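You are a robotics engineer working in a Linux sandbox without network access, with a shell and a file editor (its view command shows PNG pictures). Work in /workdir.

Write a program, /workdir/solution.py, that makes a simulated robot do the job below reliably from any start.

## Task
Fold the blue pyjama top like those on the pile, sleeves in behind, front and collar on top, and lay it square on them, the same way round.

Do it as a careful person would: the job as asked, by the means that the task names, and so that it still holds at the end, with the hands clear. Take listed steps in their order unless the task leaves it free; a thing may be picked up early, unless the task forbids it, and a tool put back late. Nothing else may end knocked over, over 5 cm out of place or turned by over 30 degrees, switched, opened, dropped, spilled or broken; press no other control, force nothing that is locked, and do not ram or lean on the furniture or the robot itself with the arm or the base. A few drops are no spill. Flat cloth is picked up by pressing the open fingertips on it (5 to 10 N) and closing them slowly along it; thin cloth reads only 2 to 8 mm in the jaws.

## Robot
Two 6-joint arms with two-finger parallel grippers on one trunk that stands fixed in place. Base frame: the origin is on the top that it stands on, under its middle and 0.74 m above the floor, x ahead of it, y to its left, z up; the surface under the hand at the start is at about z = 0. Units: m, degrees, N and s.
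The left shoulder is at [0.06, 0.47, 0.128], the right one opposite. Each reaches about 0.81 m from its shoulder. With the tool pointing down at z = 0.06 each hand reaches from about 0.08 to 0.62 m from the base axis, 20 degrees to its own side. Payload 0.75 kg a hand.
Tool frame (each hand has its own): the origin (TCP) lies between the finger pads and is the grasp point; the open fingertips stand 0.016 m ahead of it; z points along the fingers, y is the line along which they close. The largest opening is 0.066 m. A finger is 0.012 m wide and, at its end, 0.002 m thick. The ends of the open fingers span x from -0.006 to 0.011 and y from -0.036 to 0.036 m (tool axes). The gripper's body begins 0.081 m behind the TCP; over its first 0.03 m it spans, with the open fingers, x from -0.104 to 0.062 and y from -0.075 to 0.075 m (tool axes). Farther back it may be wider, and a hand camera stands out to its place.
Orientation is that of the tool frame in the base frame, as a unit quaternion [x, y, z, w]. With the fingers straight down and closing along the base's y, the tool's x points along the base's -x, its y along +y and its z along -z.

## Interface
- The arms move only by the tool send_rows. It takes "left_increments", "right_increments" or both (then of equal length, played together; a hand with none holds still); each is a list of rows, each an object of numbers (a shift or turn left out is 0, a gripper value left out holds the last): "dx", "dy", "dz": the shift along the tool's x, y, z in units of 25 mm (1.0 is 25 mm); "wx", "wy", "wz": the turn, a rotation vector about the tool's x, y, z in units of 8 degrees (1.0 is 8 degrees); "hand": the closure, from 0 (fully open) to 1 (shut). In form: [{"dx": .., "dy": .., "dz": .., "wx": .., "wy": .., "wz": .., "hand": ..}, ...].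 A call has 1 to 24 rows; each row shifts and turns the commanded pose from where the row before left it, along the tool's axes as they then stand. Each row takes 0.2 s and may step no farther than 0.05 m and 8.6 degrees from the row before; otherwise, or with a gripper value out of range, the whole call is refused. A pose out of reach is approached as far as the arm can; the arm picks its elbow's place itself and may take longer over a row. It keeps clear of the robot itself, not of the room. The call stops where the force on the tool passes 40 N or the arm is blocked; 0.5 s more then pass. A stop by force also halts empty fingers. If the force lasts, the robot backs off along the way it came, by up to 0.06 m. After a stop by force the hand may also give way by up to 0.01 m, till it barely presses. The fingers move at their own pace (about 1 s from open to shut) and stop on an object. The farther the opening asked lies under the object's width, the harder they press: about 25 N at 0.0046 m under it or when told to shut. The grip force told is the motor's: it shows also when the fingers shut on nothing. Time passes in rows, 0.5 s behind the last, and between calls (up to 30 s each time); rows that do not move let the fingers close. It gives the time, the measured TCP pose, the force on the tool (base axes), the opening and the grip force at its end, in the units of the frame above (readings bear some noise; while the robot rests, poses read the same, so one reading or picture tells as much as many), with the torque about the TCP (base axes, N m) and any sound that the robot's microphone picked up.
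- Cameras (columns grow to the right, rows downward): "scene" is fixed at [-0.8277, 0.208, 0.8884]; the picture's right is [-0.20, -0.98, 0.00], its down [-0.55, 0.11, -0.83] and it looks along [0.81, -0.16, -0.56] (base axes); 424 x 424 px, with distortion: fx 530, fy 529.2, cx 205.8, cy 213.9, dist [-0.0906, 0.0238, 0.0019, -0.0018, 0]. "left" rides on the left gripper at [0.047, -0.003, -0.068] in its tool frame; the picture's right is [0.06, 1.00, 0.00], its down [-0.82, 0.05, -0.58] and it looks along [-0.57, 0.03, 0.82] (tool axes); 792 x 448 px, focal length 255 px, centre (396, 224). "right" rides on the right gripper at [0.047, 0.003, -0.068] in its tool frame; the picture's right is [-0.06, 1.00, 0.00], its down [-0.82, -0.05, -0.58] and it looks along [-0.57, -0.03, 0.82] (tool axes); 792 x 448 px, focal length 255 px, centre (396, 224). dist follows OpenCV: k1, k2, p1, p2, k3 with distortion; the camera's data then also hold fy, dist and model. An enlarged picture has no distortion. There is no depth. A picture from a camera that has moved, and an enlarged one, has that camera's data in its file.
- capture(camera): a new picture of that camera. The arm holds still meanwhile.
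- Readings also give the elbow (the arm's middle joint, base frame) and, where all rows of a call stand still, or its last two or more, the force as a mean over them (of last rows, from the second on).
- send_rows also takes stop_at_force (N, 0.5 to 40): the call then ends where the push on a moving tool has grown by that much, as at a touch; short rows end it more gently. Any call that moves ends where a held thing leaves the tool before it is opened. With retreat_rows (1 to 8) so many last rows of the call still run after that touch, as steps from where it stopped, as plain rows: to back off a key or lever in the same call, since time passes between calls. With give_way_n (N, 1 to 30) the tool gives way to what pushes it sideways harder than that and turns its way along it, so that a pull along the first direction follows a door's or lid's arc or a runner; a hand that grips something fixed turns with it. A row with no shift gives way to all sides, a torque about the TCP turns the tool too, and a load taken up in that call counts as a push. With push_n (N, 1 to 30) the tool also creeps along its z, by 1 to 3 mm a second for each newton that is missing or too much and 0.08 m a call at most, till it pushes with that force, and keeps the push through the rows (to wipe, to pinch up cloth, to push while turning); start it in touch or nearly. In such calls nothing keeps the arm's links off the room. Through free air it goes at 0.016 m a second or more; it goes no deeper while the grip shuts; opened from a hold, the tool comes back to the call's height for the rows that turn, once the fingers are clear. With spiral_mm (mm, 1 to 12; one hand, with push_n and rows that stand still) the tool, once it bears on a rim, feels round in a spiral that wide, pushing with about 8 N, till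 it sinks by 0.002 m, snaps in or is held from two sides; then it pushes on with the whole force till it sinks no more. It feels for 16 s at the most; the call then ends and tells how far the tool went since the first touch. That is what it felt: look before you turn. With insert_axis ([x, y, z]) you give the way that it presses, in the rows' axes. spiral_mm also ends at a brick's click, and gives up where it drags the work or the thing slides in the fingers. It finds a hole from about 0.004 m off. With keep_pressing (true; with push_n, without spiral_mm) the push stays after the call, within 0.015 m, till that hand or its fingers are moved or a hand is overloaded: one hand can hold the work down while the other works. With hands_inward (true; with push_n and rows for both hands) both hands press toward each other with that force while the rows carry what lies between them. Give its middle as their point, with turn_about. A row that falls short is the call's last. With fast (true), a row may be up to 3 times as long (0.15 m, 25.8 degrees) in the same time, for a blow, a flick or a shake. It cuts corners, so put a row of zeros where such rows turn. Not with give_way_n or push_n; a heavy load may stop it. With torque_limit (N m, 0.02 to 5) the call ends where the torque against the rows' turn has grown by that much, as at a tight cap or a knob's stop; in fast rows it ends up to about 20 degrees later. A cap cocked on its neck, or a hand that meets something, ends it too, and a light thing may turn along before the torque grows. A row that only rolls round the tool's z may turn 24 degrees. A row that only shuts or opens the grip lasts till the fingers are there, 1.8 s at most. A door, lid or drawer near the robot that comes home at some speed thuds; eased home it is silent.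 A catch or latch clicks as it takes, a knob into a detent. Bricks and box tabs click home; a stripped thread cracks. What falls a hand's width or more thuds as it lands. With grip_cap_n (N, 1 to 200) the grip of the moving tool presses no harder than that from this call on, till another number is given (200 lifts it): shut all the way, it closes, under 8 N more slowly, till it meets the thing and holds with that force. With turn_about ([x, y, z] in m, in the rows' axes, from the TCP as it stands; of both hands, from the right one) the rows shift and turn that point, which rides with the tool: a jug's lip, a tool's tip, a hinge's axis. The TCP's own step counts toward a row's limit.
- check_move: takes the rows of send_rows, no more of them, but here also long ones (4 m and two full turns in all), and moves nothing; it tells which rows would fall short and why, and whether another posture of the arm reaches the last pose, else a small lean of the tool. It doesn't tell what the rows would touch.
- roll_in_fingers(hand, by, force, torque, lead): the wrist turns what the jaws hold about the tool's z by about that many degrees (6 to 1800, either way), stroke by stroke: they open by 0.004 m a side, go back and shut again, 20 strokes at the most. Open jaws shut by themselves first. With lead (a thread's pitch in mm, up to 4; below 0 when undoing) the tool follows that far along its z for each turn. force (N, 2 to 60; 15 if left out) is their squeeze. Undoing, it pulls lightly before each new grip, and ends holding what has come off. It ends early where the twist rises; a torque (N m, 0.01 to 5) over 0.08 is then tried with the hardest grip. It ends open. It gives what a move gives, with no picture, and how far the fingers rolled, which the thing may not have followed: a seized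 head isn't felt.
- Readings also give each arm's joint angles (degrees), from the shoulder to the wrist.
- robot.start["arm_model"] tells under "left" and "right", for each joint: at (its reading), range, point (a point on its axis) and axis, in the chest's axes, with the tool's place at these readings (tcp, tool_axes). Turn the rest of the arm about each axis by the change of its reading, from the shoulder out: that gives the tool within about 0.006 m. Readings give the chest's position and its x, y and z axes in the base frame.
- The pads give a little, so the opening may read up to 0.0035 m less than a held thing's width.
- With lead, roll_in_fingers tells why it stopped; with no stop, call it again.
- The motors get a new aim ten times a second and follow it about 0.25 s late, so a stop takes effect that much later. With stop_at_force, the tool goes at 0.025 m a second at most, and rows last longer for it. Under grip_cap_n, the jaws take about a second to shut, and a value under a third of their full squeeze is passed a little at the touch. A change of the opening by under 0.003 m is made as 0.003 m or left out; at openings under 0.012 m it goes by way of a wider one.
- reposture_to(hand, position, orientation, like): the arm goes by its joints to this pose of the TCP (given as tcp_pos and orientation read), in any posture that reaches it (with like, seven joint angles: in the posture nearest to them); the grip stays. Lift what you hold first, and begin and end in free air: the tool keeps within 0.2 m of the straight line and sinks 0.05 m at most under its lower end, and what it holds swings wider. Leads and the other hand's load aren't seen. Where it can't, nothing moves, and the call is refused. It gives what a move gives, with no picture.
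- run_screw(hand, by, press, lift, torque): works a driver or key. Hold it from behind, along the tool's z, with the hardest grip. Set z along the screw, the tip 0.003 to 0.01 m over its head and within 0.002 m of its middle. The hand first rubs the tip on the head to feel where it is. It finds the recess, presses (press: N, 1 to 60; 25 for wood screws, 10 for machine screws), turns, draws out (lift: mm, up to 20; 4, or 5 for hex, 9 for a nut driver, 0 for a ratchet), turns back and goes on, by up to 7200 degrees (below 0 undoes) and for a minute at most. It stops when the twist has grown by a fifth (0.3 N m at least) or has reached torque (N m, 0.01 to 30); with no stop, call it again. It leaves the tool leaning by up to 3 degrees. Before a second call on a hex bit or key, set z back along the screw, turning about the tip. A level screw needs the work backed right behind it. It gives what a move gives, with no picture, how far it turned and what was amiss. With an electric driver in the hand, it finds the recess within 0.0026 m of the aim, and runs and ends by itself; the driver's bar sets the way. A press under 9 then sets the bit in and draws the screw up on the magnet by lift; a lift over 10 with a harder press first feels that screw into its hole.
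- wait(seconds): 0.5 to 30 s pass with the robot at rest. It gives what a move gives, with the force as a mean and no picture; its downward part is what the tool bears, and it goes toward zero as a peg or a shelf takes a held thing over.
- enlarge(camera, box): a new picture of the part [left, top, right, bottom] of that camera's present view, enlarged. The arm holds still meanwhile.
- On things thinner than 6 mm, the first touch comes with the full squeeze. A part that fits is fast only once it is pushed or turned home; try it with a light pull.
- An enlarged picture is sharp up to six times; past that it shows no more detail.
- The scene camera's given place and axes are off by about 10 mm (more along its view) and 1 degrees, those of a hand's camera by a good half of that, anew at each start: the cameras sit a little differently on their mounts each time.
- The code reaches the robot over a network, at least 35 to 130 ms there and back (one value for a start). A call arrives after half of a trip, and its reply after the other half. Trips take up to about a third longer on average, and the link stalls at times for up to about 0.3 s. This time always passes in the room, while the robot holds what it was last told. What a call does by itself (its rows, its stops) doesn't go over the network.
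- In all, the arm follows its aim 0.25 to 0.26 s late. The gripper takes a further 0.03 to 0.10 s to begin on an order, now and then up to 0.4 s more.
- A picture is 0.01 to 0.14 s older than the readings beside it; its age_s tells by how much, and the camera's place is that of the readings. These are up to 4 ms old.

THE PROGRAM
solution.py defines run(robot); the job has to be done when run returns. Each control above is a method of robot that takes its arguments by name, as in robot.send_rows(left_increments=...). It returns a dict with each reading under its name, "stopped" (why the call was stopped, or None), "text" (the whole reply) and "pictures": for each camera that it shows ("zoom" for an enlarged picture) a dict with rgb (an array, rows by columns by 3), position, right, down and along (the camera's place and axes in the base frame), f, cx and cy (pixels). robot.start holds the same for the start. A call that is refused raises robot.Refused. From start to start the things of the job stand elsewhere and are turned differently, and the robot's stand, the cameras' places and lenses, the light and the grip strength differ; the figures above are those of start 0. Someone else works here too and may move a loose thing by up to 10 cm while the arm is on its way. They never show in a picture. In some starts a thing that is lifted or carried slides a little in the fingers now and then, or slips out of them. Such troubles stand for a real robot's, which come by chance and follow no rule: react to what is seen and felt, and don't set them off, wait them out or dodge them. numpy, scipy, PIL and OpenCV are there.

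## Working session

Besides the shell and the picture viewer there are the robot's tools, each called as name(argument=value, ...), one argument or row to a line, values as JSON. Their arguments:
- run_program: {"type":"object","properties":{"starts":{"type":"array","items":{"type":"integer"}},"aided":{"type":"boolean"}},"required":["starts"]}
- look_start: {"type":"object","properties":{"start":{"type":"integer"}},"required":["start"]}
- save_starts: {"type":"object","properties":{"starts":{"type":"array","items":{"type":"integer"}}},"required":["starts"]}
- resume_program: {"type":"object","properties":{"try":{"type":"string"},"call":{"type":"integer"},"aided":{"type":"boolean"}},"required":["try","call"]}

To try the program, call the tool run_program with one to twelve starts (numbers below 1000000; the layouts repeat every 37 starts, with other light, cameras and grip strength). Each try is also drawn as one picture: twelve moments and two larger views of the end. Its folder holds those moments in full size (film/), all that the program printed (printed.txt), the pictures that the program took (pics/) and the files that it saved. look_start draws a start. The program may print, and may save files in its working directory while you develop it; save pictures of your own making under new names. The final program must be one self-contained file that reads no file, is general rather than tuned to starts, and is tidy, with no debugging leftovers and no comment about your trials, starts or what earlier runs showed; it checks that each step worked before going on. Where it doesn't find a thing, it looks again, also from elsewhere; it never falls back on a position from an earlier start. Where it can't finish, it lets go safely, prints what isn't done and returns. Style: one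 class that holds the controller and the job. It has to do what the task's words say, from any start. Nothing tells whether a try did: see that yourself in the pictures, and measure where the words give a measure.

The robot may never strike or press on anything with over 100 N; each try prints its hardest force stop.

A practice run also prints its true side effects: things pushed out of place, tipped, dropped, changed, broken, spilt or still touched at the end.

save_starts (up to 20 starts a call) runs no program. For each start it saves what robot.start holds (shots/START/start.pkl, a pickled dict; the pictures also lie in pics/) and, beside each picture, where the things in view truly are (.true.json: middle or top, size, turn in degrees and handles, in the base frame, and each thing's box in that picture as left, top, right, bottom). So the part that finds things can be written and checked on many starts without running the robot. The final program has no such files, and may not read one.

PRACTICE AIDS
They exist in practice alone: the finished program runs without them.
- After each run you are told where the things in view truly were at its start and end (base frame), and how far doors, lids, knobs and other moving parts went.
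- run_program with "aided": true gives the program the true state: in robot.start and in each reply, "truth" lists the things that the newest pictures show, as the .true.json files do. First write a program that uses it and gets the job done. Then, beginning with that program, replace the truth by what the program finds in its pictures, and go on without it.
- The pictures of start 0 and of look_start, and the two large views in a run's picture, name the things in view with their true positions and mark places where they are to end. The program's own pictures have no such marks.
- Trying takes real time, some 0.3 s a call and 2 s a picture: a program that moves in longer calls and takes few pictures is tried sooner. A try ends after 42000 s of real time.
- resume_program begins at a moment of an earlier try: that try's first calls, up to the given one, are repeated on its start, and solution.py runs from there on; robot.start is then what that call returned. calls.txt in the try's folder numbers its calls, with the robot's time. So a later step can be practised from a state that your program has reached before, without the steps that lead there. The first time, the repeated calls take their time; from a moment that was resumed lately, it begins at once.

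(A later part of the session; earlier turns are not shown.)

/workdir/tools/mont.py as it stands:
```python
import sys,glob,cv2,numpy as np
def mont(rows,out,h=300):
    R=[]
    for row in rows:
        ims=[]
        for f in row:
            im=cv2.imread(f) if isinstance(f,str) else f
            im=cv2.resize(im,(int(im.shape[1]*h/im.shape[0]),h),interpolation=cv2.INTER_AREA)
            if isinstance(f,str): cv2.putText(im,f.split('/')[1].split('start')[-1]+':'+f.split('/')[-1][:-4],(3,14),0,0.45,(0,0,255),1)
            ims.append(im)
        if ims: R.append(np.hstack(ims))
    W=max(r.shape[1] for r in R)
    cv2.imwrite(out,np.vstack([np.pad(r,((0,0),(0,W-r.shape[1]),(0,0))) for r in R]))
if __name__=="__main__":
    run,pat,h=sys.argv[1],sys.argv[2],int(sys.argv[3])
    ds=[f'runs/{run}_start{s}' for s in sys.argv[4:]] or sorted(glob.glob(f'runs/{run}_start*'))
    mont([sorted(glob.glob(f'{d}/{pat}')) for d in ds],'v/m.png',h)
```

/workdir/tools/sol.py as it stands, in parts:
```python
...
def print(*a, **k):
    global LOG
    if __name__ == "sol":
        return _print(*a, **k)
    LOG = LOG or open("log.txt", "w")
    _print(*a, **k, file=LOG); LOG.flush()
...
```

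View /workdir/v/a.png

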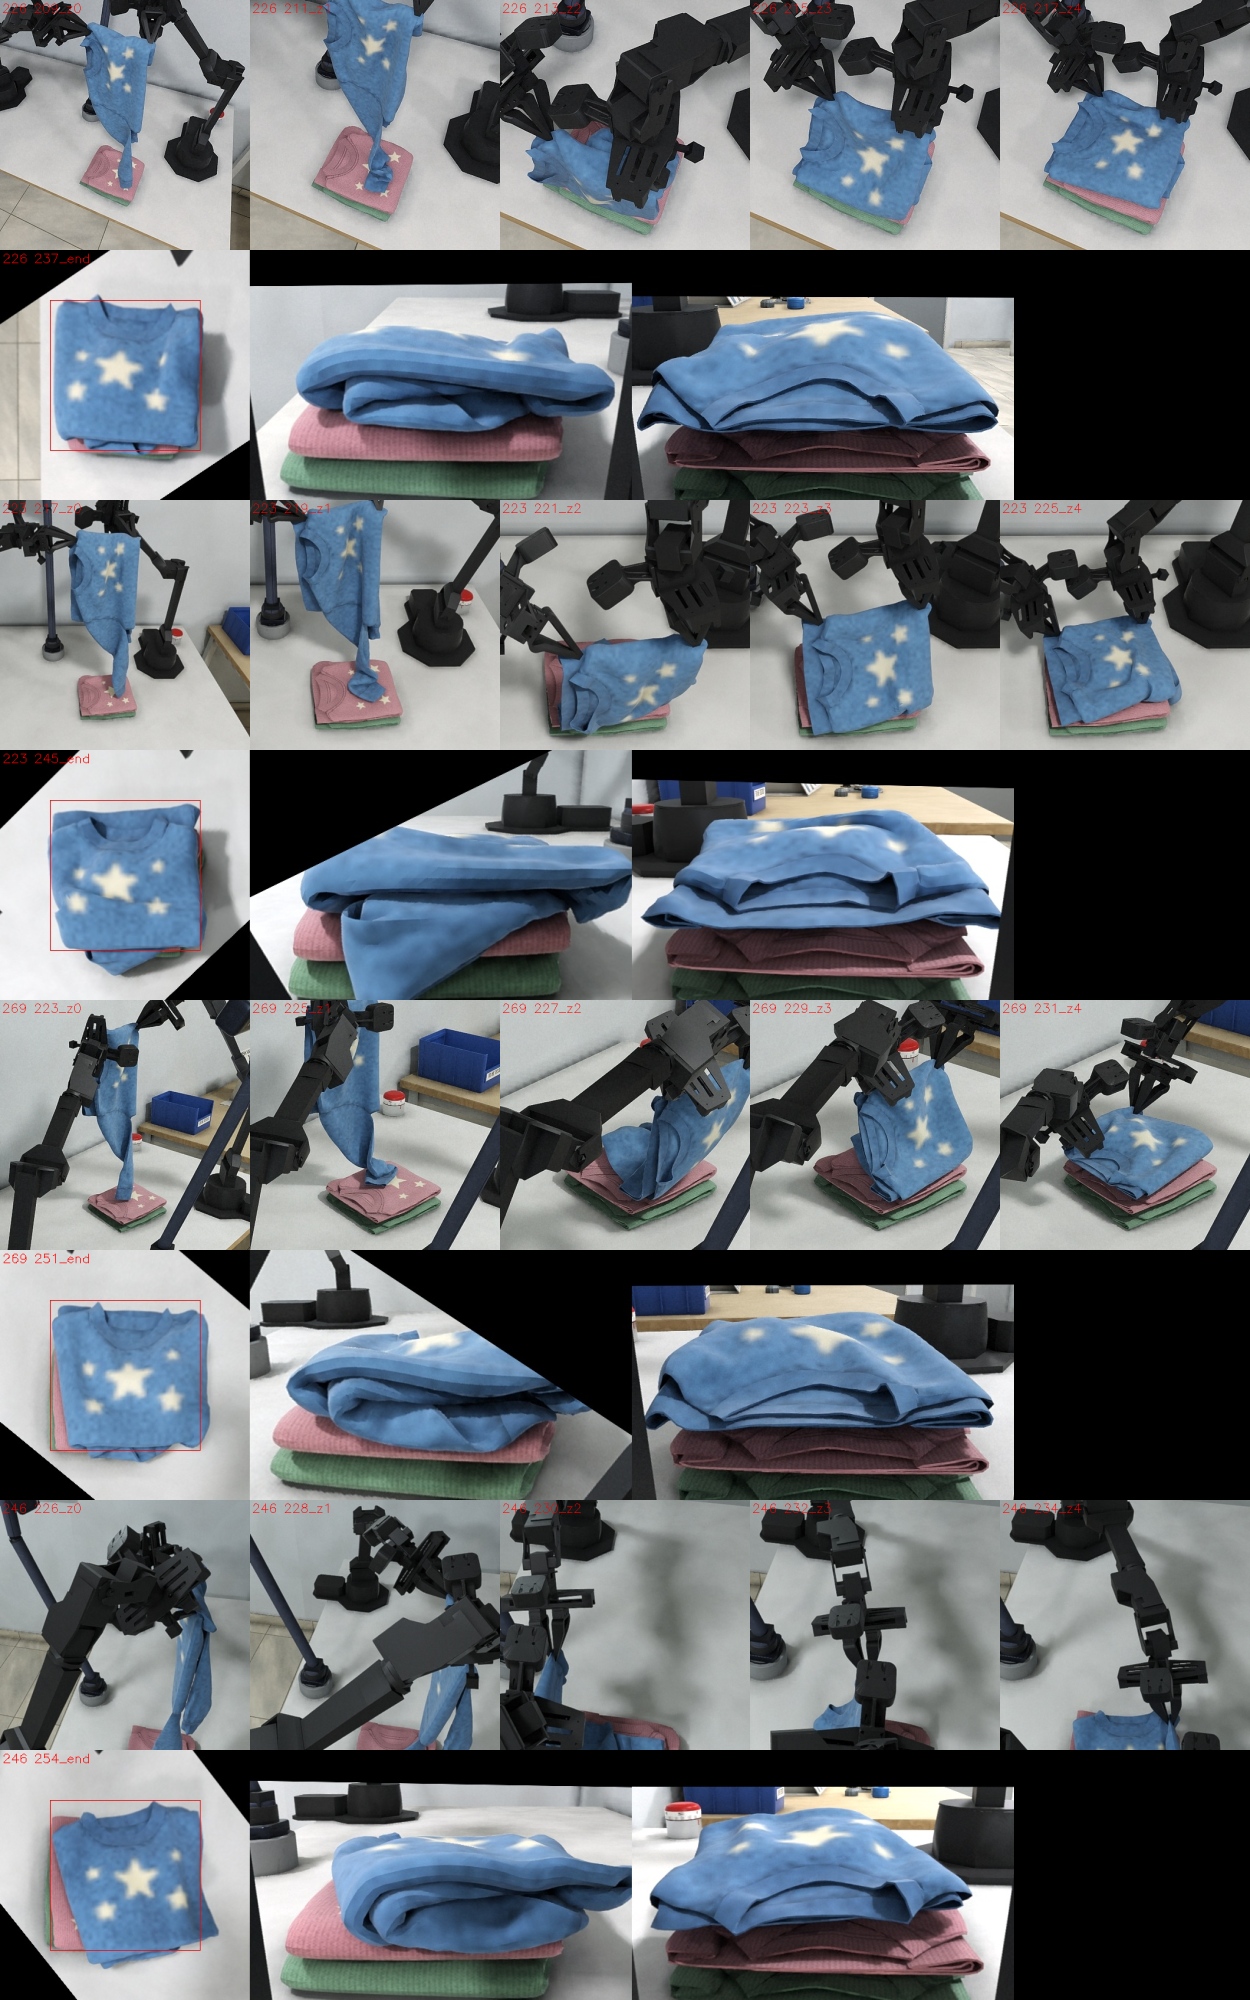

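```bash
cd /workdir && for s in 226 269 246; do echo == $s; grep -E "carry|in pile|TOP" runs/027_start$s/log.txt | sed -e 's/q \[[^]]*\]//g' | cut -c1-230 | tail -24; done
```

```text
== 226
TOP {'origin': [0.378, -0.161], 'axes': [[-0.999, 0.05], [-0.05, -0.999]], 'length': 0.236, 'star': 0.062}
TOP {'origin': [0.334, -0.166], 'axes': [[-1.0, 0.031], [-0.031, -1.0]], 'length': 0.198, 'star': 0.091}
      carry l [ 0.313 -0.067  0.08 ] lean -15/-13 cant   5  r [ 0.165 -0.072  0.08 ] lean  35/ 35 cant   0 
      carry l [ 0.314 -0.048  0.2  ] lean -15/-13 cant  15  r [ 0.166 -0.053  0.2  ] lean  35/ 35 cant   0 
      carry l [0.282 0.032 0.28 ] lean -10/-13 cant  10  r [ 0.147 -0.028  0.28 ] lean  35/ 35 cant   0 
      carry l [0.265 0.095 0.36 ] lean -10/-13 cant  15  r [ 0.163 -0.012  0.36 ] lean  35/ 35 cant   0 
      carry l [0.254 0.149 0.44 ] lean -10/-13 cant  35  r [0.21  0.008 0.44 ] lean  45/ 35 cant   0 
      carry l [0.257 0.192 0.54 ] lean  -5/-13 cant  65  r [0.258 0.044 0.54 ] lean  80/ 35 cant   0 
      carry l [0.242 0.232 0.585] lean -10/-13 cant  75  r [0.243 0.084 0.585] lean  85/ 35 cant -175 
      carry l [0.232 0.232 0.55 ] lean -10/-13 cant  65  r [0.233 0.084 0.55 ] lean  85/ 35 cant   0 
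      carry l [0.177 0.231 0.46 ] lean   4/-13 cant  40  r [0.178 0.083 0.46 ] lean  60/ 35 cant  -5 
      carry l [0.227 0.247 0.36 ] lean -10/-13 cant  15  r [0.228 0.099 0.36 ] lean  50/ 35 cant   0 
      carry l [0.29  0.262 0.31 ] lean -10/-13 cant   5  r [0.285 0.114 0.31 ] lean  45/ 35 cant -10 
      carry l [0.4   0.28  0.255] lean -10/-13 cant  -0  r [0.385 0.132 0.255] lean  50/ 35 cant -20 
      carry l [0.363 0.282 0.245] lean -10/-13 cant  -0  r [0.352 0.134 0.245] lean  45/ 35 cant -15 
      carry l [0.281 0.284 0.22 ] lean -10/-13 cant  -0  r [0.278 0.136 0.22 ] lean  40/ 35 cant  -5 
      carry l [0.211 0.285 0.16 ] lean -10/-13 cant  -0  r [0.214 0.138 0.16 ] lean  35/ 35 cant   0 
      carry l [0.178 0.285 0.11 ] lean -10/-13 cant  -0  r [0.185 0.137 0.11 ] lean  35/ 35 cant   0 
      carry l [0.171 0.285 0.092] lean -10/-13 cant  -0  r [0.178 0.137 0.092] lean  35/ 35 cant   0 
      in pile: hands [[34, -26], [22, 125]] cuffs/shoulders/neck [[-65, -76], [-15, -48], [44, 104], [1, 92], [26, 123]] z [79, 262, 551, 340, 505]
      in pile: hands [[95, -31], [91, 126]] cuffs/shoulders/neck [[-66, -49], [58, -10], [107, 106], [77, 106], [79, 138]] z [57, 133, 415, 206, 374]
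      in pile: hands [[-138, -75], [-120, 76]] cuffs/shoulders/neck [[-66, -49], [14, -57], [-107, 54], [-46, 75], [-135, 97]] z [56, 57, 200, 53, 163]
      in pile: hands [[-20, -79], [-14, 72]] cuffs/shoulders/neck [[-66, -49], [14, -57], [-10, 54], [-45, 77], [-40, 94]] z [55, 57, 155, 53, 117]
      in pile: hands [[89, -80], [84, 72]] cuffs/shoulders/neck [[-65, -49], [14, -57], [63, 54], [-44, 77], [9, 97]] z [56, 57, 54, 53, 58]
== 269
TOP {'origin': [0.26, 0.158], 'axes': [[0.999, -0.04], [0.04, 0.999]], 'length': 0.234, 'star': 0.06}
TOP {'origin': [0.298, 0.16], 'axes': [[0.999, -0.033], [0.033, 0.999]], 'length': 0.196, 'star': 0.089}
      carry l [0.465 0.066 0.08 ] lean   0/  0 cant   5  r [0.319 0.061 0.08 ] lean  35/ 35 cant   0 
      carry l [0.459 0.047 0.2  ] lean  -5/  0 cant  20  r [0.313 0.042 0.2  ] lean  35/ 35 cant   0 
      carry l [0.456 0.018 0.28 ] lean  -5/  0 cant  35  r [ 0.32  -0.036  0.28 ] lean  35/ 35 cant   0 
      carry l [ 0.423 -0.003  0.36 ] lean   5/  0 cant  45  r [ 0.313 -0.099  0.36 ] lean  35/ 35 cant   0 
      carry l [ 0.365 -0.023  0.44 ] lean  15/  0 cant  60  r [ 0.303 -0.155  0.44 ] lean  35/ 35 cant   0 
      carry l [ 0.299 -0.056  0.54 ] lean  30/  0 cant  85  r [ 0.275 -0.2    0.54 ] lean  45/ 35 cant -20 
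      carry l [ 0.307 -0.098  0.585] lean  49/  0 cant 102  r [ 0.283 -0.242  0.585] lean  45/ 35 cant -40 
      carry l [ 0.317 -0.099  0.55 ] lean  44/  0 cant  96  r [ 0.293 -0.243  0.55 ] lean  40/ 35 cant -30 
      carry l [ 0.371 -0.108  0.46 ] lean  30/  0 cant  85  r [ 0.347 -0.252  0.46 ] lean  35/ 35 cant -15 
      carry l [ 0.319 -0.115  0.36 ] lean  25/  0 cant  60  r [ 0.295 -0.259  0.36 ] lean  35/ 35 cant  -5 
      carry l [ 0.26 -0.12  0.31] lean  25/  0 cant  45  r [ 0.231 -0.263  0.31 ] lean  35/ 35 cant   0 
      carry l [ 0.159 -0.122  0.255] lean  20/  0 cant  35  r [ 0.12  -0.262  0.255] lean  35/ 35 cant   0 
      carry l [ 0.191 -0.129  0.245] lean  25/  0 cant  25  r [ 0.155 -0.271  0.245] lean  35/ 35 cant   0 
      carry l [ 0.264 -0.143  0.22 ] lean  25/  0 cant  30  r [ 0.236 -0.286  0.22 ] lean  35/ 35 cant   0 
      carry l [ 0.326 -0.156  0.16 ] lean  25/  0 cant  35  r [ 0.305 -0.3    0.16 ] lean  35/ 35 cant   0 
      carry l [ 0.355 -0.161  0.11 ] lean  30/  0 cant  30  r [ 0.337 -0.306  0.11 ] lean  35/ 35 cant   0 
      carry l [ 0.362 -0.162  0.092] lean  30/  0 cant  25  r [ 0.344 -0.307  0.092] lean  35/ 35 cant   0 
      in pile: hands [[6, 124], [13, -35]] cuffs/shoulders/neck [[-6, 39], [38, -35], [37, 100], [21, 112], [21, 134]] z [57, 279, 563, 325, 498]
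      in pile: hands [[68, 120], [78, -35]] cuffs/shoulders/neck [[7, 32], [94, -38], [106, 99], [92, 102], [87, 130]] z [60, 144, 428, 196, 368]
      in pile: hands [[-139, 79], [-142, -79]] cuffs/shoulders/neck [[6, 32], [50, -50], [-107, 53], [-50, 73], [-131, 92]] z [57, 61, 207, 53, 161]
      in pile: hands [[-27, 73], [-25, -84]] cuffs/shoulders/neck [[6, 32], [50, -50], [-5, 49], [-51, 73], [-40, 86]] z [57, 62, 171, 53, 130]
      in pile: hands [[73, 75], [86, -85]] cuffs/shoulders/neck [[6, 32], [53, -48], [70, 50], [-51, 72], [10, 87]] z [56, 56, 53, 53, 59]
== 246
TOP {'origin': [0.256, 0.159], 'axes': [[0.999, -0.05], [0.05, 0.999]], 'length': 0.236, 'star': 0.063}
TOP {'origin': [0.294, 0.163], 'axes': [[0.999, -0.04], [0.04, 0.999]], 'length': 0.2, 'star': 0.089}
      carry l [0.462 0.07  0.08 ] lean   0/  3 cant   5  r [0.316 0.064 0.08 ] lean  35/ 35 cant   0 
      carry l [0.455 0.051 0.2  ] lean -10/  3 cant  15  r [0.309 0.045 0.2  ] lean  35/ 35 cant   0 
      carry l [0.452 0.028 0.28 ] lean   0/  3 cant  35  r [ 0.32  -0.035  0.28 ] lean  35/ 35 cant   0 
      carry l [0.413 0.012 0.36 ] lean   5/  3 cant  45  r [ 0.316 -0.097  0.36 ] lean  35/ 35 cant  -0 
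      carry l [ 0.345 -0.01   0.44 ] lean  20/  3 cant  55  r [ 0.309 -0.151  0.44 ] lean  35/ 35 cant   0 
      carry l [ 0.247 -0.047  0.54 ] lean  44/  3 cant  78  r [ 0.257 -0.192  0.54 ] lean  40/ 35 cant -30 
      carry l [ 0.265 -0.085  0.585] lean  54/  3 cant 103  r [ 0.275 -0.231  0.585] lean  35/ 35 cant -50 
      carry l [ 0.275 -0.085  0.55 ] lean  54/  3 cant  90  r [ 0.285 -0.23   0.55 ] lean  40/ 35 cant -35 
      carry l [ 0.33  -0.081  0.46 ] lean  45/  3 cant  65  r [ 0.34  -0.226  0.46 ] lean  35/ 35 cant -15 
      carry l [ 0.281 -0.1    0.353] lean  35/  3 cant  45  r [ 0.291 -0.245  0.366] lean  35/ 35 cant  -5 
      carry l [ 0.225 -0.12   0.297] lean  35/  3 cant  25  r [ 0.23  -0.263  0.323] lean  35/ 35 cant  -0 
      carry l [ 0.126 -0.145  0.242] lean  35/  3 cant  10  r [ 0.121 -0.288  0.268] lean  35/ 35 cant  -0 
      carry l [ 0.16  -0.144  0.232] lean  30/  3 cant  15  r [ 0.158 -0.288  0.258] lean  35/ 35 cant  -0 
      carry l [ 0.234 -0.14   0.211] lean  30/  3 cant  15  r [ 0.24  -0.285  0.229] lean  35/ 35 cant  -0 
      carry l [ 0.297 -0.137  0.156] lean  30/  3 cant  10  r [ 0.31  -0.283  0.164] lean  35/ 35 cant  -0 
      carry l [ 0.327 -0.135  0.11 ] lean  25/  3 cant  20  r [ 0.343 -0.28   0.11 ] lean  35/ 35 cant  -0 
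      carry l [ 0.334 -0.135  0.092] lean  25/  3 cant  15  r [ 0.35  -0.28   0.092] lean  35/ 35 cant  -0 
      in pile: hands [[5, 123], [11, -29]] cuffs/shoulders/neck [[-41, -28], [34, -60], [30, 96], [22, 103], [35, 130]] z [58, 283, 564, 328, 498]
      in pile: hands [[71, 126], [83, -29]] cuffs/shoulders/neck [[-36, -37], [91, -51], [96, 101], [76, 110], [90, 138]] z [62, 141, 426, 201, 369]
      in pile: hands [[-131, 75], [-138, -78]] cuffs/shoulders/neck [[-37, -39], [52, -79], [-118, 46], [-35, 51], [-138, 80]] z [57, 53, 185, 53, 139]
      in pile: hands [[-23, 74], [-19, -81]] cuffs/shoulders/neck [[-37, -39], [52, -78], [-12, 49], [-37, 51], [-48, 80]] z [56, 54, 154, 53, 109]
      in pile: hands [[75, 76], [92, -79]] cuffs/shoulders/neck [[-36, -38], [54, -79], [58, 52], [-36, 52], [0, 86]] z [55, 53, 55, 53, 57]
```

```bash
cd /workdir && cat tools/tv.py tools/last.py && python3 tools/tv.py 027 0 a 226 223 227 231 255 263 232 225 238 269 246 && python3 tools/tv.py 025 0 b $(ls runs | grep ^025 | sed 's/.*start//')
```

```text
"""tv.py RUN k out starts: the top views of the k-th end picture, large"""
import sys,glob,cv2; sys.path.insert(0,'/workdir/tools')
from pk import sheet
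run,k,out=sys.argv[1],int(sys.argv[2]),sys.argv[3]; ims=[]
for s in sys.argv[4:]:
    fs=sorted(glob.glob(f'/workdir/runs/{run}_start{s}/s*_end.jpg'))
    if not fs: continue
    im=cv2.imread(fs[min(k,len(fs)-1)])[20:320,20:320].copy(); cv2.putText(im,s,(3,16),0,0.6,(0,0,255),2); ims.append(im)
sheet(ims,out,310)
"""last.py RUN out starts: the last survey before the lift"""
import sys,glob,cv2; sys.path.insert(0,'/workdir/tools')
from pk import sheet
run,out=sys.argv[1],sys.argv[2]; ims=[]
for s in sys.argv[3:]:
    fs=sorted(glob.glob(f'/workdir/runs/{run}_start{s}/s*_[AL].jpg'))
    if not fs: continue
    im=cv2.imread(fs[-1])[50:290,90:510].copy(); cv2.putText(im,s,(3,16),0,0.6,(0,0,255),2); ims.append(im)
sheet(ims,out,355)
```

View /workdir/v/a.png

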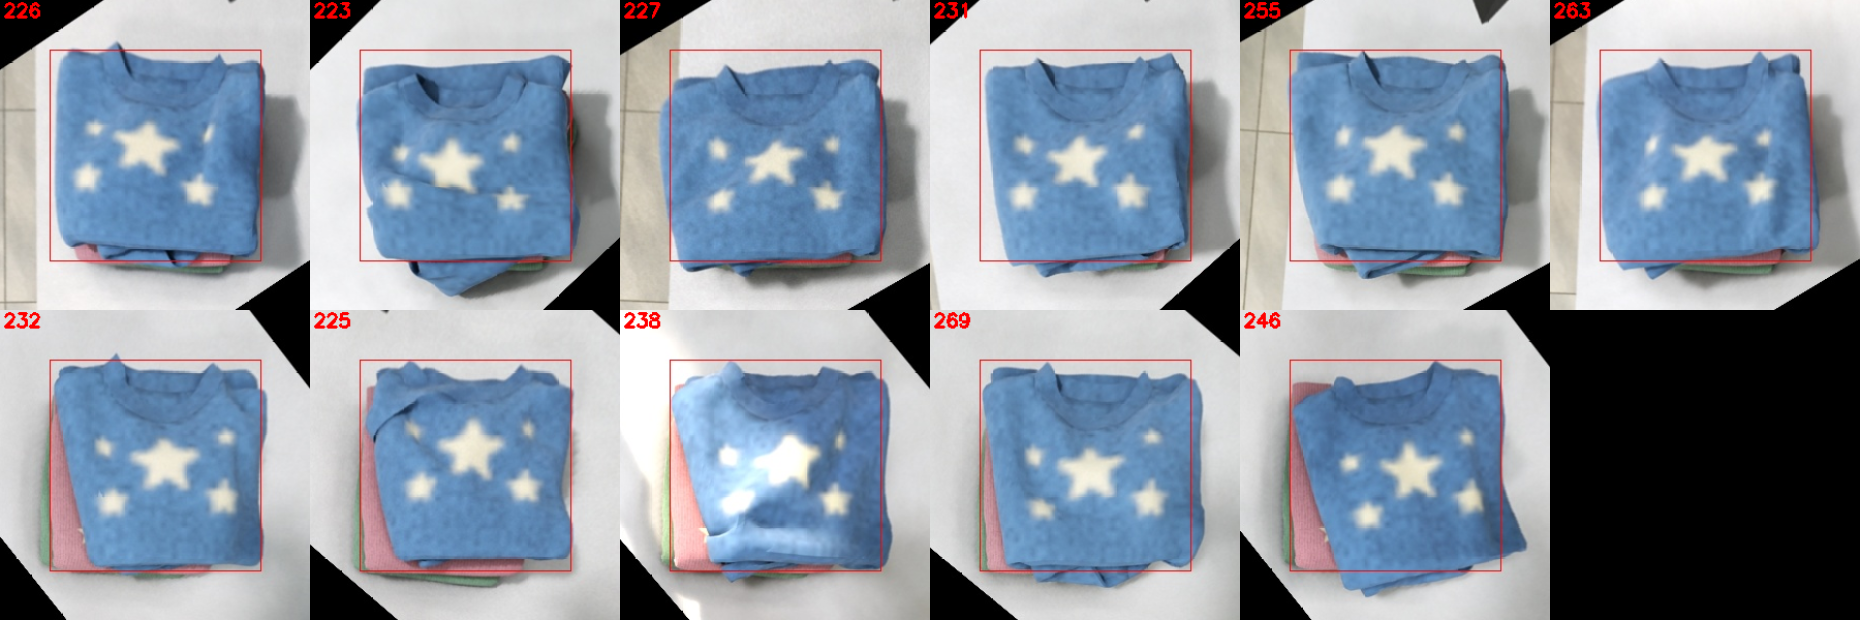

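```bash
cd /workdir && ls shots | head -50 | tr '\n' ' '; cat shots/1/pics/*scene.true.json | python3 -c "
import json,sys
d=json.load(sys.stdin)
for t in (d if isinstance(d,list) else d.get('things',d)): print(t)
"; python3 - <<'E'
import pickle,glob
f=sorted(glob.glob('/workdir/runs/027_start226/v*.pkl'))[-1]
v,p,tp,b=pickle.load(open(f,'rb')); print(b)
k=pickle.load(open(sorted(glob.glob('/workdir/runs/027_start226/k*.pkl'))[-1],'rb')); print(k['T'])
E
```

```text
0 1 10 11 12 13 14 15 159 16 17 173 18 19 2 20 21 22 23 24 25 26 27 28 29 3 30 31 32 33 34 35 36 4 5 500 501 502 503 504 505 506 507 508 509 510 511 512 513 514 {'name': 'blue pyjama top', 'centre': [0.333, -0.177, 0.028], 'corners': [[0.423, -0.185, 0.032], [0.301, -0.058, 0.036], [0.244, -0.146, 0.01], [0.367, -0.295, 0.011]], 'top_z': 0.102, 'own_corners': [[0.315, -0.271, 0.004], [0.288, -0.063, 0.002], [0.341, -0.161, 0.001], [0.356, -0.173, 0.001]], 'lies_open': 0.16, 'neck': [0.262, -0.15, 0.002], 'box': [130, 249, 200, 304]}
{'name': 'folded pink pyjama top', 'centre': [0.292, 0.268, 0.039], 'size': [0.203, 0.204, 0.026], 'yaw': 69.0, 'tilt': 0, 'foot_top_z': [0.026, 0.052], 'box': [261, 229, 314, 270]}
{'name': 'folded green pyjama top', 'centre': [0.278, 0.261, 0.013], 'size': [0.203, 0.204, 0.026], 'yaw': 66.0, 'tilt': 0, 'foot_top_z': [-0.002, 0.028], 'box': [258, 233, 308, 275]}
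{'name': 'blue pyjama top', 'centre': [0.264, 0.219, 0.068], 'corners': [[0.352, 0.099, 0.058], [0.344, 0.295, 0.071], [0.169, 0.304, 0.074], [0.157, 0.113, 0.054]], 'top_z': 0.099, 'own_corners': [[0.326, 0.253, 0.056], [0.247, 0.26, 0.057], [0.2, 0.15, 0.053], [0.306, 0.127, 0.053]], 'lies_open': 0.22, 'neck': [0.252, 0.107, 0.058]}
{'blue': {'name': 'blue pyjama top', 'centre': [0.264, 0.219, 0.068], 'corners': [[0.352, 0.099, 0.058], [0.344, 0.295, 0.071], [0.169, 0.304, 0.074], [0.157, 0.113, 0.054]], 'top_z': 0.099, 'own_corners': [[0.326, 0.253, 0.056], [0.247, 0.26, 0.057], [0.2, 0.15, 0.053], [0.306, 0.127, 0.053]], 'lies_open': 0.22, 'neck': [0.252, 0.107, 0.058]}, 'pink': {'name': 'folded pink pyjama top', 'centre': [0.261, 0.204, 0.039], 'size': [0.203, 0.204, 0.026], 'yaw': 180.0, 'tilt': 0, 'foot_top_z': [0.026, 0.052]}, 'green': {'name': 'folded green pyjama top', 'centre': [0.273, 0.203, 0.013], 'size': [0.203, 0.204, 0.026], 'yaw': 176.0, 'tilt': 0, 'foot_top_z': [-0.002, 0.028]}, 'dial': {'name': 'dial', 'centre': [-0.198, 0.54, 0.048], 'moves': 'turns', 'axis': [0.0, 0.0, -1.0], 'pivot': [-0.198, 0.54, 0.039], 'now': 0.0, 'shut_open': [0.0, 355.0]}, 'kitchen': {'name': 'kitchen timer', 'centre': [-0.198, 0.54, 0.017], 'size': [0.062, 0.062, 0.034], 'yaw': 75.0, 'tilt': 0, 'foot_top_z': [0.0, 0.035]}}
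```

```bash
cd /workdir && python3 tools/pk.py 027 'end*' 300 a 255 263 231 && grep -E "TUCK|tips" runs/027_start{255,263,223}/log.txt | cut -c1-250
```

```text
runs/027_start255/log.txt:TUCK [ 3.    -0.028  0.115  0.092]
runs/027_start255/log.txt:      tips [(-21, -143, 37), (-18, -122, 35), (-22, -122, 58), (-21, -113, 58), (-21, -102, 58), (-23, -90, 59), (-22, -81, 57), (-21, -142, 58)] lean 50.0
runs/027_start255/log.txt:TUCK [ 3.    -0.02   0.111  0.093]
runs/027_start255/log.txt:      tips [(-12, -138, 36), (-10, -122, 36), (-15, -122, 58), (-14, -112, 58), (-13, -102, 58), (-15, -91, 58), (-13, -80, 57), (-11, -136, 59)] lean 45.0
runs/027_start255/log.txt:TUCK [ 3.    -0.022  0.111  0.092]
runs/027_start255/log.txt:      tips [(-13, -138, 36), (-10, -123, 35), (-17, -122, 60), (-17, -112, 60), (-15, -101, 58), (-13, -92, 55), (-14, -81, 55), (-17, -135, 60)] lean 50.0
runs/027_start255/log.txt:TUCK [ 3.    -0.024  0.115  0.092]
runs/027_start255/log.txt:      tips [(-15, -141, 36), (-13, -122, 36), (-20, -121, 58), (-19, -111, 59), (-17, -101, 59), (-15, -92, 57), (-17, -81, 58), (-16, -140, 59)] lean 45.0
runs/027_start263/log.txt:TUCK [ 3.    -0.056  0.115  0.094]
runs/027_start263/log.txt:      tips [(-49, -146, 38), (-47, -126, 36), (-51, -124, 57), (-50, -116, 58), (-51, -106, 59), (-52, -96, 59), (-52, -86, 58), (-51, -144, 60)] lean 50.0
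runs/027_start263/log.txt:TUCK [ 3.    -0.054  0.102  0.093]
runs/027_start263/log.txt:      tips [(-48, -134, 37), (-47, -125, 36), (-48, -125, 60), (-48, -116, 60), (-49, -105, 58), (-51, -96, 56), (-50, -85, 57), (-50, -130, 61)] lean 50.0
runs/027_start223/log.txt:TUCK [ 3.    -0.02   0.133  0.105]
runs/027_start223/log.txt:      tips [(-13, -162, 37), (-13, -124, 35), (-16, -124, 59), (-17, -118, 60), (-16, -110, 58), (-16, -103, 55), (-16, -104, 56), (-20, -171, 63)] lean 50.0
runs/027_start223/log.txt:TUCK [ 3.    -0.018  0.128  0.098]
runs/027_start223/log.txt:      tips [(-10, -165, 36), (-14, -133, 35), (-15, -131, 60), (-16, -124, 61), (-15, -115, 58), (-14, -106, 56), (-16, -104, 55), (-17, -171, 61)] lean 50.0
runs/027_start223/log.txt:TUCK [ 3.    -0.016  0.124  0.092]
runs/027_start223/log.txt:      tips [(-11, -167, 32), (-11, -139, 34), (-15, -137, 60), (-16, -129, 61), (-15, -118, 58), (-13, -107, 55), (-13, -103, 54), (-16, -173, 61)] lean 50.0
runs/027_start223/log.txt:TUCK [ 3.    -0.018  0.12   0.087]
runs/027_start223/log.txt:      tips [(-14, -171, 35), (-14, -145, 34), (-16, -143, 59), (-17, -134, 60), (-17, -123, 58), (-16, -110, 56), (-18, -103, 56), (-15, -174, 59)] lean 50.0
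```

View /workdir/v/a.png

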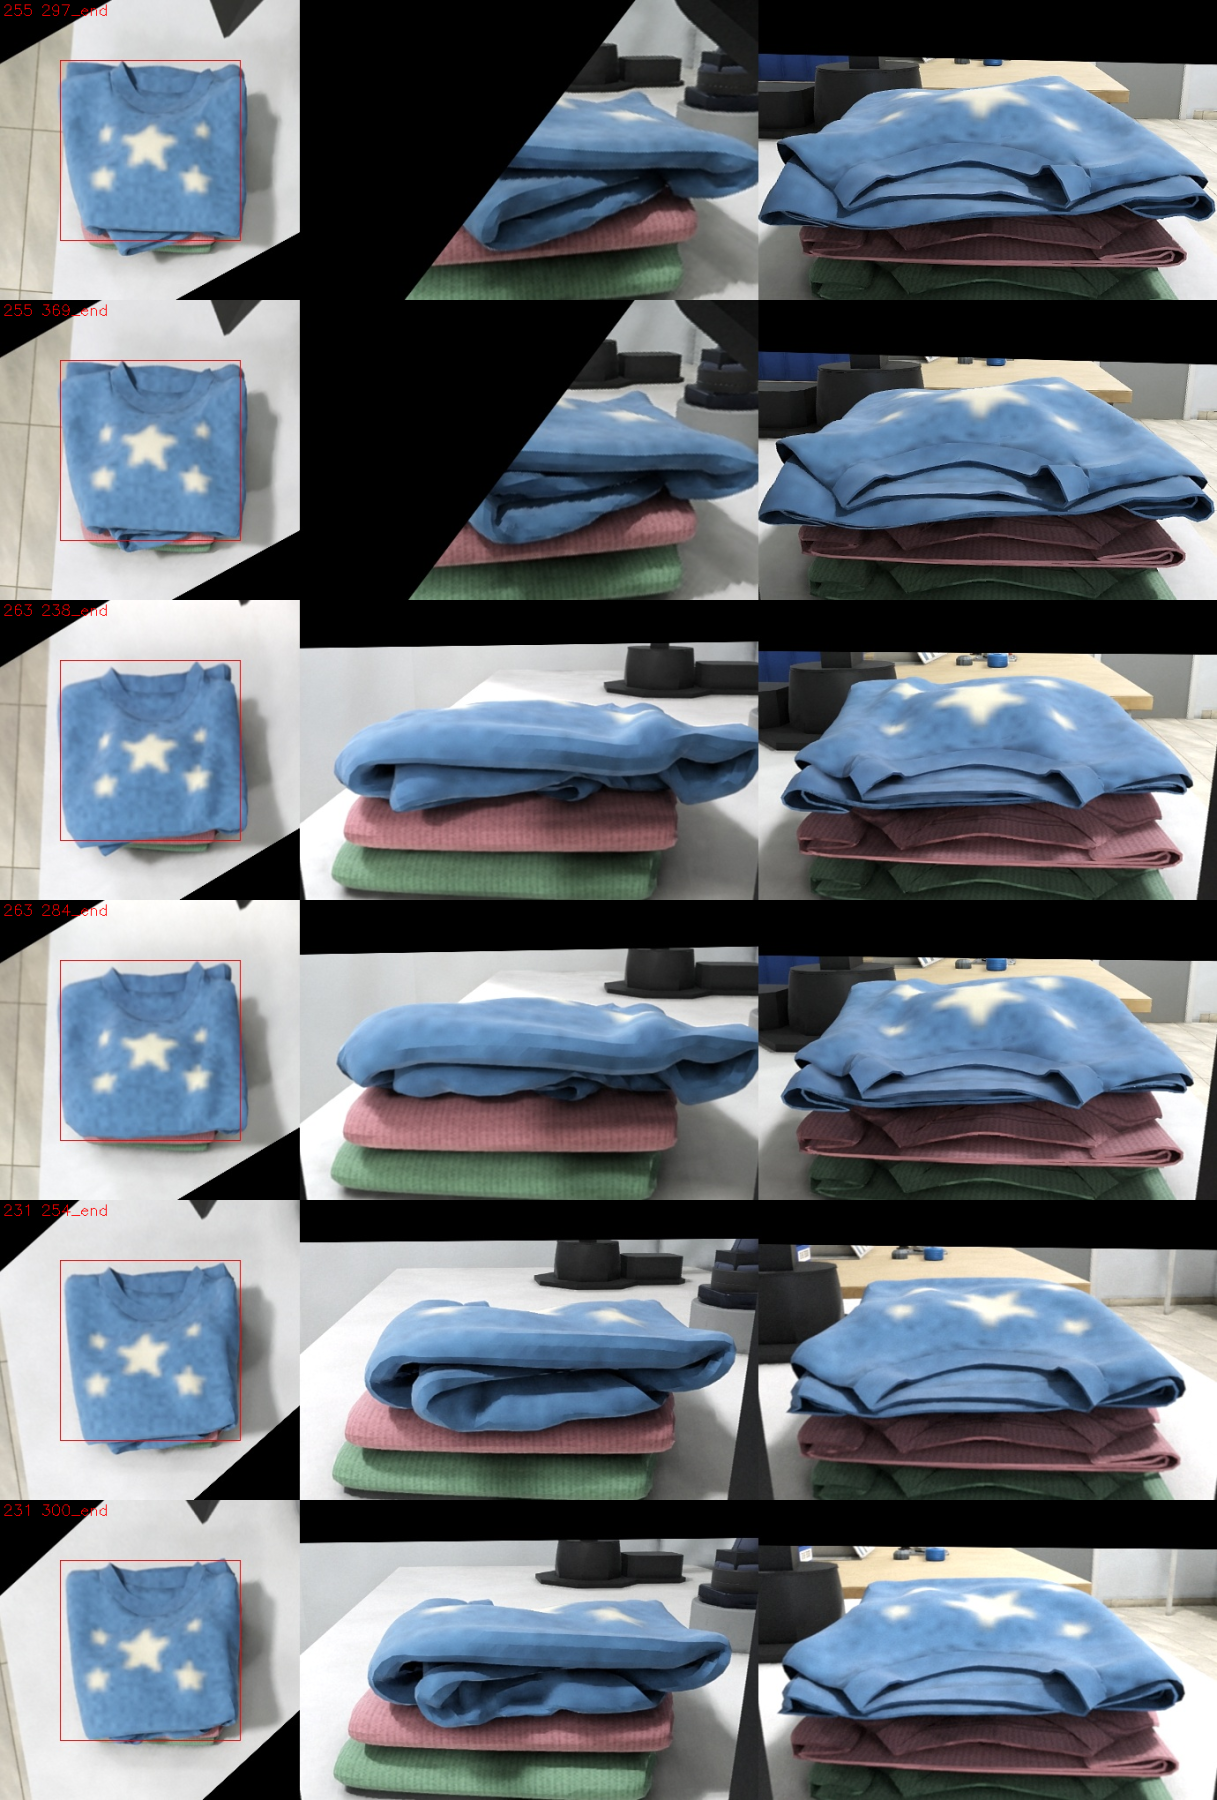

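```bash
cd /workdir && cat tools/pre2.py; for r in 024 025 027; do python3 tools/pre2.py $r; done
```

```text
"""pre2.py RUN starts: truth in the top's frame at every TOP line"""
import sys,re,ast,glob,numpy as np
run=sys.argv[1]
for s in sys.argv[2:] or [d.split('start')[-1] for d in sorted(glob.glob(f'/workdir/runs/{run}_start*'))]:
    L=open(f'/workdir/runs/{run}_start{s}/log.txt').read().split('\n'); out=[]
    for i,l in enumerate(L):
        if l.startswith('TOP {'):
            top=ast.literal_eval(l[4:]); t=[l for l in L[:i] if l.strip().startswith('truth')][-1]
            nums=np.array([float(x) for x in re.findall(r'-?\d+\.?\d*(?:e-?\d+)?',t)])
            P=nums[:15].reshape(5,3)[2:,:2]; ax=np.array(top['axes']); Q=((P-top['origin'])@ax*1000).round().astype(int)
            out.append(f"len {top['length']:.3f} star {top['star']:.3f} {Q.tolist()}")
        elif l.startswith('TOP None'): out.append('None')
        elif 'press #' in l and out: out.append(l.split(None,2)[2].replace("'left': ","").replace("'right': ",""))
    print(s,'B' if int(s)%37 in (0,3,6,10,12,16,18,19,23,24,34,35) else 'A',' | '.join(out))
223 A len 0.236 star 0.064 [[128, -162], [136, 159], [170, 0]] | 31 {3.1, 2.9} | len 0.200 star 0.092 [[139, -158], [155, 151], [188, 0]] | 45 {6.4, 7.1}
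225 B len 0.232 star 0.061 [[125, -163], [133, 158], [169, -5]] | 31 {0.0, 2.4} | 34 {2.4} | len 0.198 star 0.083 [[132, -154], [129, 145], [165, -2]] | 45 {4.1, 6.2}
226 A len 0.234 star 0.064 [[128, -159], [134, 163], [169, 3]] | 31 {4.3, 1.9} | len 0.200 star 0.091 [[139, -159], [149, 156], [181, 0]] | 45 {7.0, 3.8}
227 A len 0.236 star 0.064 [[140, -155], [145, 163], [182, 3]] | 31 {6.4, 4.9} | len 0.204 star 0.089 [[152, -157], [159, 164], [206, 2]] | 45 {6.4, 4.1}
231 A len 0.228 star 0.063 [[132, -158], [139, 160], [173, 3]] | 31 {5.5, 7.4} | len 0.194 star 0.090 [[139, -157], [158, 146], [191, 3]] | 45 {5.9, 2.9}
232 B len 0.234 star 0.062 [[131, -164], [134, 157], [173, -3]] | 31 {5.3, 3.8} | len 0.200 star 0.089 [[147, -154], [158, 156], [195, -4]] | 45 {5.0, 6.3}
238 B len 0.232 star 0.062 [[129, -163], [134, 160], [171, -1]] | 31 {6.7, 2.9} | len 0.200 star 0.090 [[147, -156], [159, 154], [193, -5]] | 45 {5.4, 5.6}
255 A len 0.214 star 0.056 [[113, -161], [120, 156], [158, -4]] | 31 {4.5, 0.0} | 34 {0.4} | 38 {1.8} | len 0.202 star 0.091 [[135, -163], [113, 146], [169, -13]] | 45 {6.8, 6.6}
260 A len 0.236 star 0.062 [[128, -164], [137, 157], [172, -2]] | 31 {2.0, 2.0} | len 0.200 star 0.091 [[133, -158], [136, 149], [177, -6]] | 45 {7.4, 6.2}
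262 B len 0.234 star 0.060 [[125, -166], [135, 157], [170, -6]] | 31 {0.0, 2.9} | 34 {2.2} | len 0.200 star 0.089 [[143, -159], [156, 152], [192, -7]] | 45 {6.1, 4.5}
263 A len 0.234 star 0.061 [[124, -161], [129, 161], [168, 1]] | 31 {3.5, 3.8} | len 0.196 star 0.090 [[137, -159], [154, 155], [187, 0]] | 45 {5.0, 4.5}
264 A len 0.234 star 0.063 [[136, -154], [143, 164], [180, 2]] | 31 {4.8, 2.0} | len 0.204 star 0.091 [[151, -154], [163, 160], [201, -2]] | 45 {3.6, 5.6}
223 A len 0.236 star 0.062 [[128, -161], [132, 161], [169, 1]] | 31 {4.3, 5.5} | len 0.204 star 0.092 [[135, -159], [156, 158], [186, -2]] | 45 {4.5, 3.8}
225 B len 0.230 star 0.061 [[124, -162], [134, 157], [168, -6]] | 31 {0.0, 2.4} | 34 {1.9} | len 0.198 star 0.089 [[137, -159], [134, 154], [177, -4]] | 45 {3.8, 6.2}
226 A len 0.236 star 0.062 [[126, -159], [135, 159], [168, 0]] | 31 {3.0, 0.8} | 34 {6.7} | len 0.204 star 0.091 [[141, -154], [156, 156], [177, -2]] | 45 {7.0, 6.2}
227 A len 0.236 star 0.064 [[139, -154], [147, 162], [181, 3]] | 31 {7.5, 6.7} | len 0.202 star 0.091 [[152, -154], [168, 162], [203, -1]] | 45 {6.4, 3.8}
231 A len 0.222 star 0.068 [[135, -159], [146, 161], [176, 2]] | 31 {3.5, 2.1} | len 0.206 star 0.089 [[147, -158], [150, 155], [189, 2]] | 45 {6.2, 6.9}
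232 B len 0.236 star 0.061 [[131, -164], [133, 157], [172, -2]] | 31 {2.3, 2.1} | len 0.200 star 0.090 [[137, -154], [158, 157], [180, -6]] | 45 {5.5, 4.8}
238 B len 0.232 star 0.062 [[128, -163], [134, 161], [172, -1]] | 31 {4.8, 3.0} | len 0.196 star 0.088 [[137, -158], [156, 154], [189, -5]] | 45 {3.0, 5.6}
240 B len 0.230 star 0.062 [[133, -166], [137, 156], [175, -6]] | 31 {0.0, 3.5} | 34 {2.0} | len 0.200 star 0.084 [[141, -161], [149, 156], [189, -4]] | 45 {4.1, 5.2}
246 B len 0.236 star 0.063 [[130, -168], [132, 154], [170, -6]] | 31 {5.5, 4.0} | len 0.204 star 0.088 [[149, -160], [152, 151], [191, -9]] | 45 {4.0, 4.5}
255 A len 0.232 star 0.064 [[123, -160], [126, 163], [165, -2]] | 31 {6.9, 3.5} | len 0.200 star 0.090 [[127, -163], [143, 157], [180, -1]] | 45 {6.9, 3.7}
263 A len 0.232 star 0.060 [[123, -159], [132, 160], [167, -1]] | 31 {3.5, 3.8} | len 0.200 star 0.086 [[134, -153], [157, 155], [188, -5]] | 45 {5.0, 4.6}
269 B len 0.236 star 0.061 [[130, -162], [129, 158], [170, 0]] | 31 {4.5, 3.5} | len 0.204 star 0.090 [[147, -156], [152, 159], [193, -2]] | 45 {5.8, 6.7}
223 A len 0.236 star 0.063 [[127, -162], [136, 160], [169, 0]] | 31 {2.2, 5.0} | len 0.204 star 0.090 [[133, -154], [135, 155], [169, -2]] | 45 {6.6, 3.5}
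225 B len 0.236 star 0.062 [[126, -165], [134, 160], [170, -6]] | 31 {3.1, 1.9} | len 0.196 star 0.089 [[136, -156], [142, 148], [174, -5]] | 45 {6.7, 4.6}
226 A len 0.236 star 0.062 [[125, -159], [136, 159], [170, 0]] | 36 {4.1, 3.8} | len 0.198 star 0.091 [[139, -157], [154, 161], [189, 0]] | 45 {8.1, 4.3}
227 A len 0.236 star 0.063 [[139, -156], [147, 161], [181, 2]] | 36 {3.2, 3.8} | len 0.202 star 0.091 [[148, -152], [165, 157], [197, 2]] | 45 {4.6, 6.7}
231 A len 0.234 star 0.062 [[131, -160], [141, 160], [174, 1]] | 31 {5.5, 5.7} | len 0.230 star 0.061 [[129, -158], [139, 162], [169, -4]] | 31 {5.2, 3.1} | len 0.202 star 0.088 [[144, -159], [154, 154], [186, 0]] | 45 {8.7, 4.8}
232 B len 0.236 star 0.062 [[133, -163], [133, 160], [174, 0]] | 36 {3.2, 4.0} | len 0.200 star 0.090 [[150, -158], [156, 157], [194, -8]] | 45 {6.5, 6.7}
238 B len 0.232 star 0.059 [[126, -163], [133, 160], [169, -1]] | 36 {4.6, 4.2} | len 0.196 star 0.088 [[143, -156], [149, 160], [195, -1]] | 45 {5.0, 5.3}
240 B len 0.232 star 0.061 [[132, -167], [138, 156], [173, -6]] | 36 {3.2, 4.9} | None | 66 {4.3, 4.6} | None | 66 {8.1, 2.3} | None | 66 {5.8, 2.6} | None
246 B len 0.236 star 0.063 [[129, -169], [132, 155], [170, -6]] | 31 {3.5, 4.7} | len 0.200 star 0.089 [[148, -163], [151, 152], [193, -8]] | 45 {4.7, 5.5}
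255 A len 0.222 star 0.068 [[120, -160], [126, 154], [158, -6]] | 36 {4.0, 3.0} | len 0.202 star 0.088 [[130, -160], [142, 157], [177, -8]] | 45 {7.2, 6.6}
263 A len 0.232 star 0.060 [[122, -160], [134, 159], [167, 0]] | 31 {3.0, 6.6} | len 0.198 star 0.088 [[133, -160], [153, 162], [189, -3]] | 45 {7.0, 5.0}
269 B len 0.234 star 0.060 [[126, -163], [129, 159], [168, -1]] | 31 {5.4, 6.4} | len 0.196 star 0.089 [[139, -159], [154, 160], [185, -5]] | 45 {3.8, 3.8}
```

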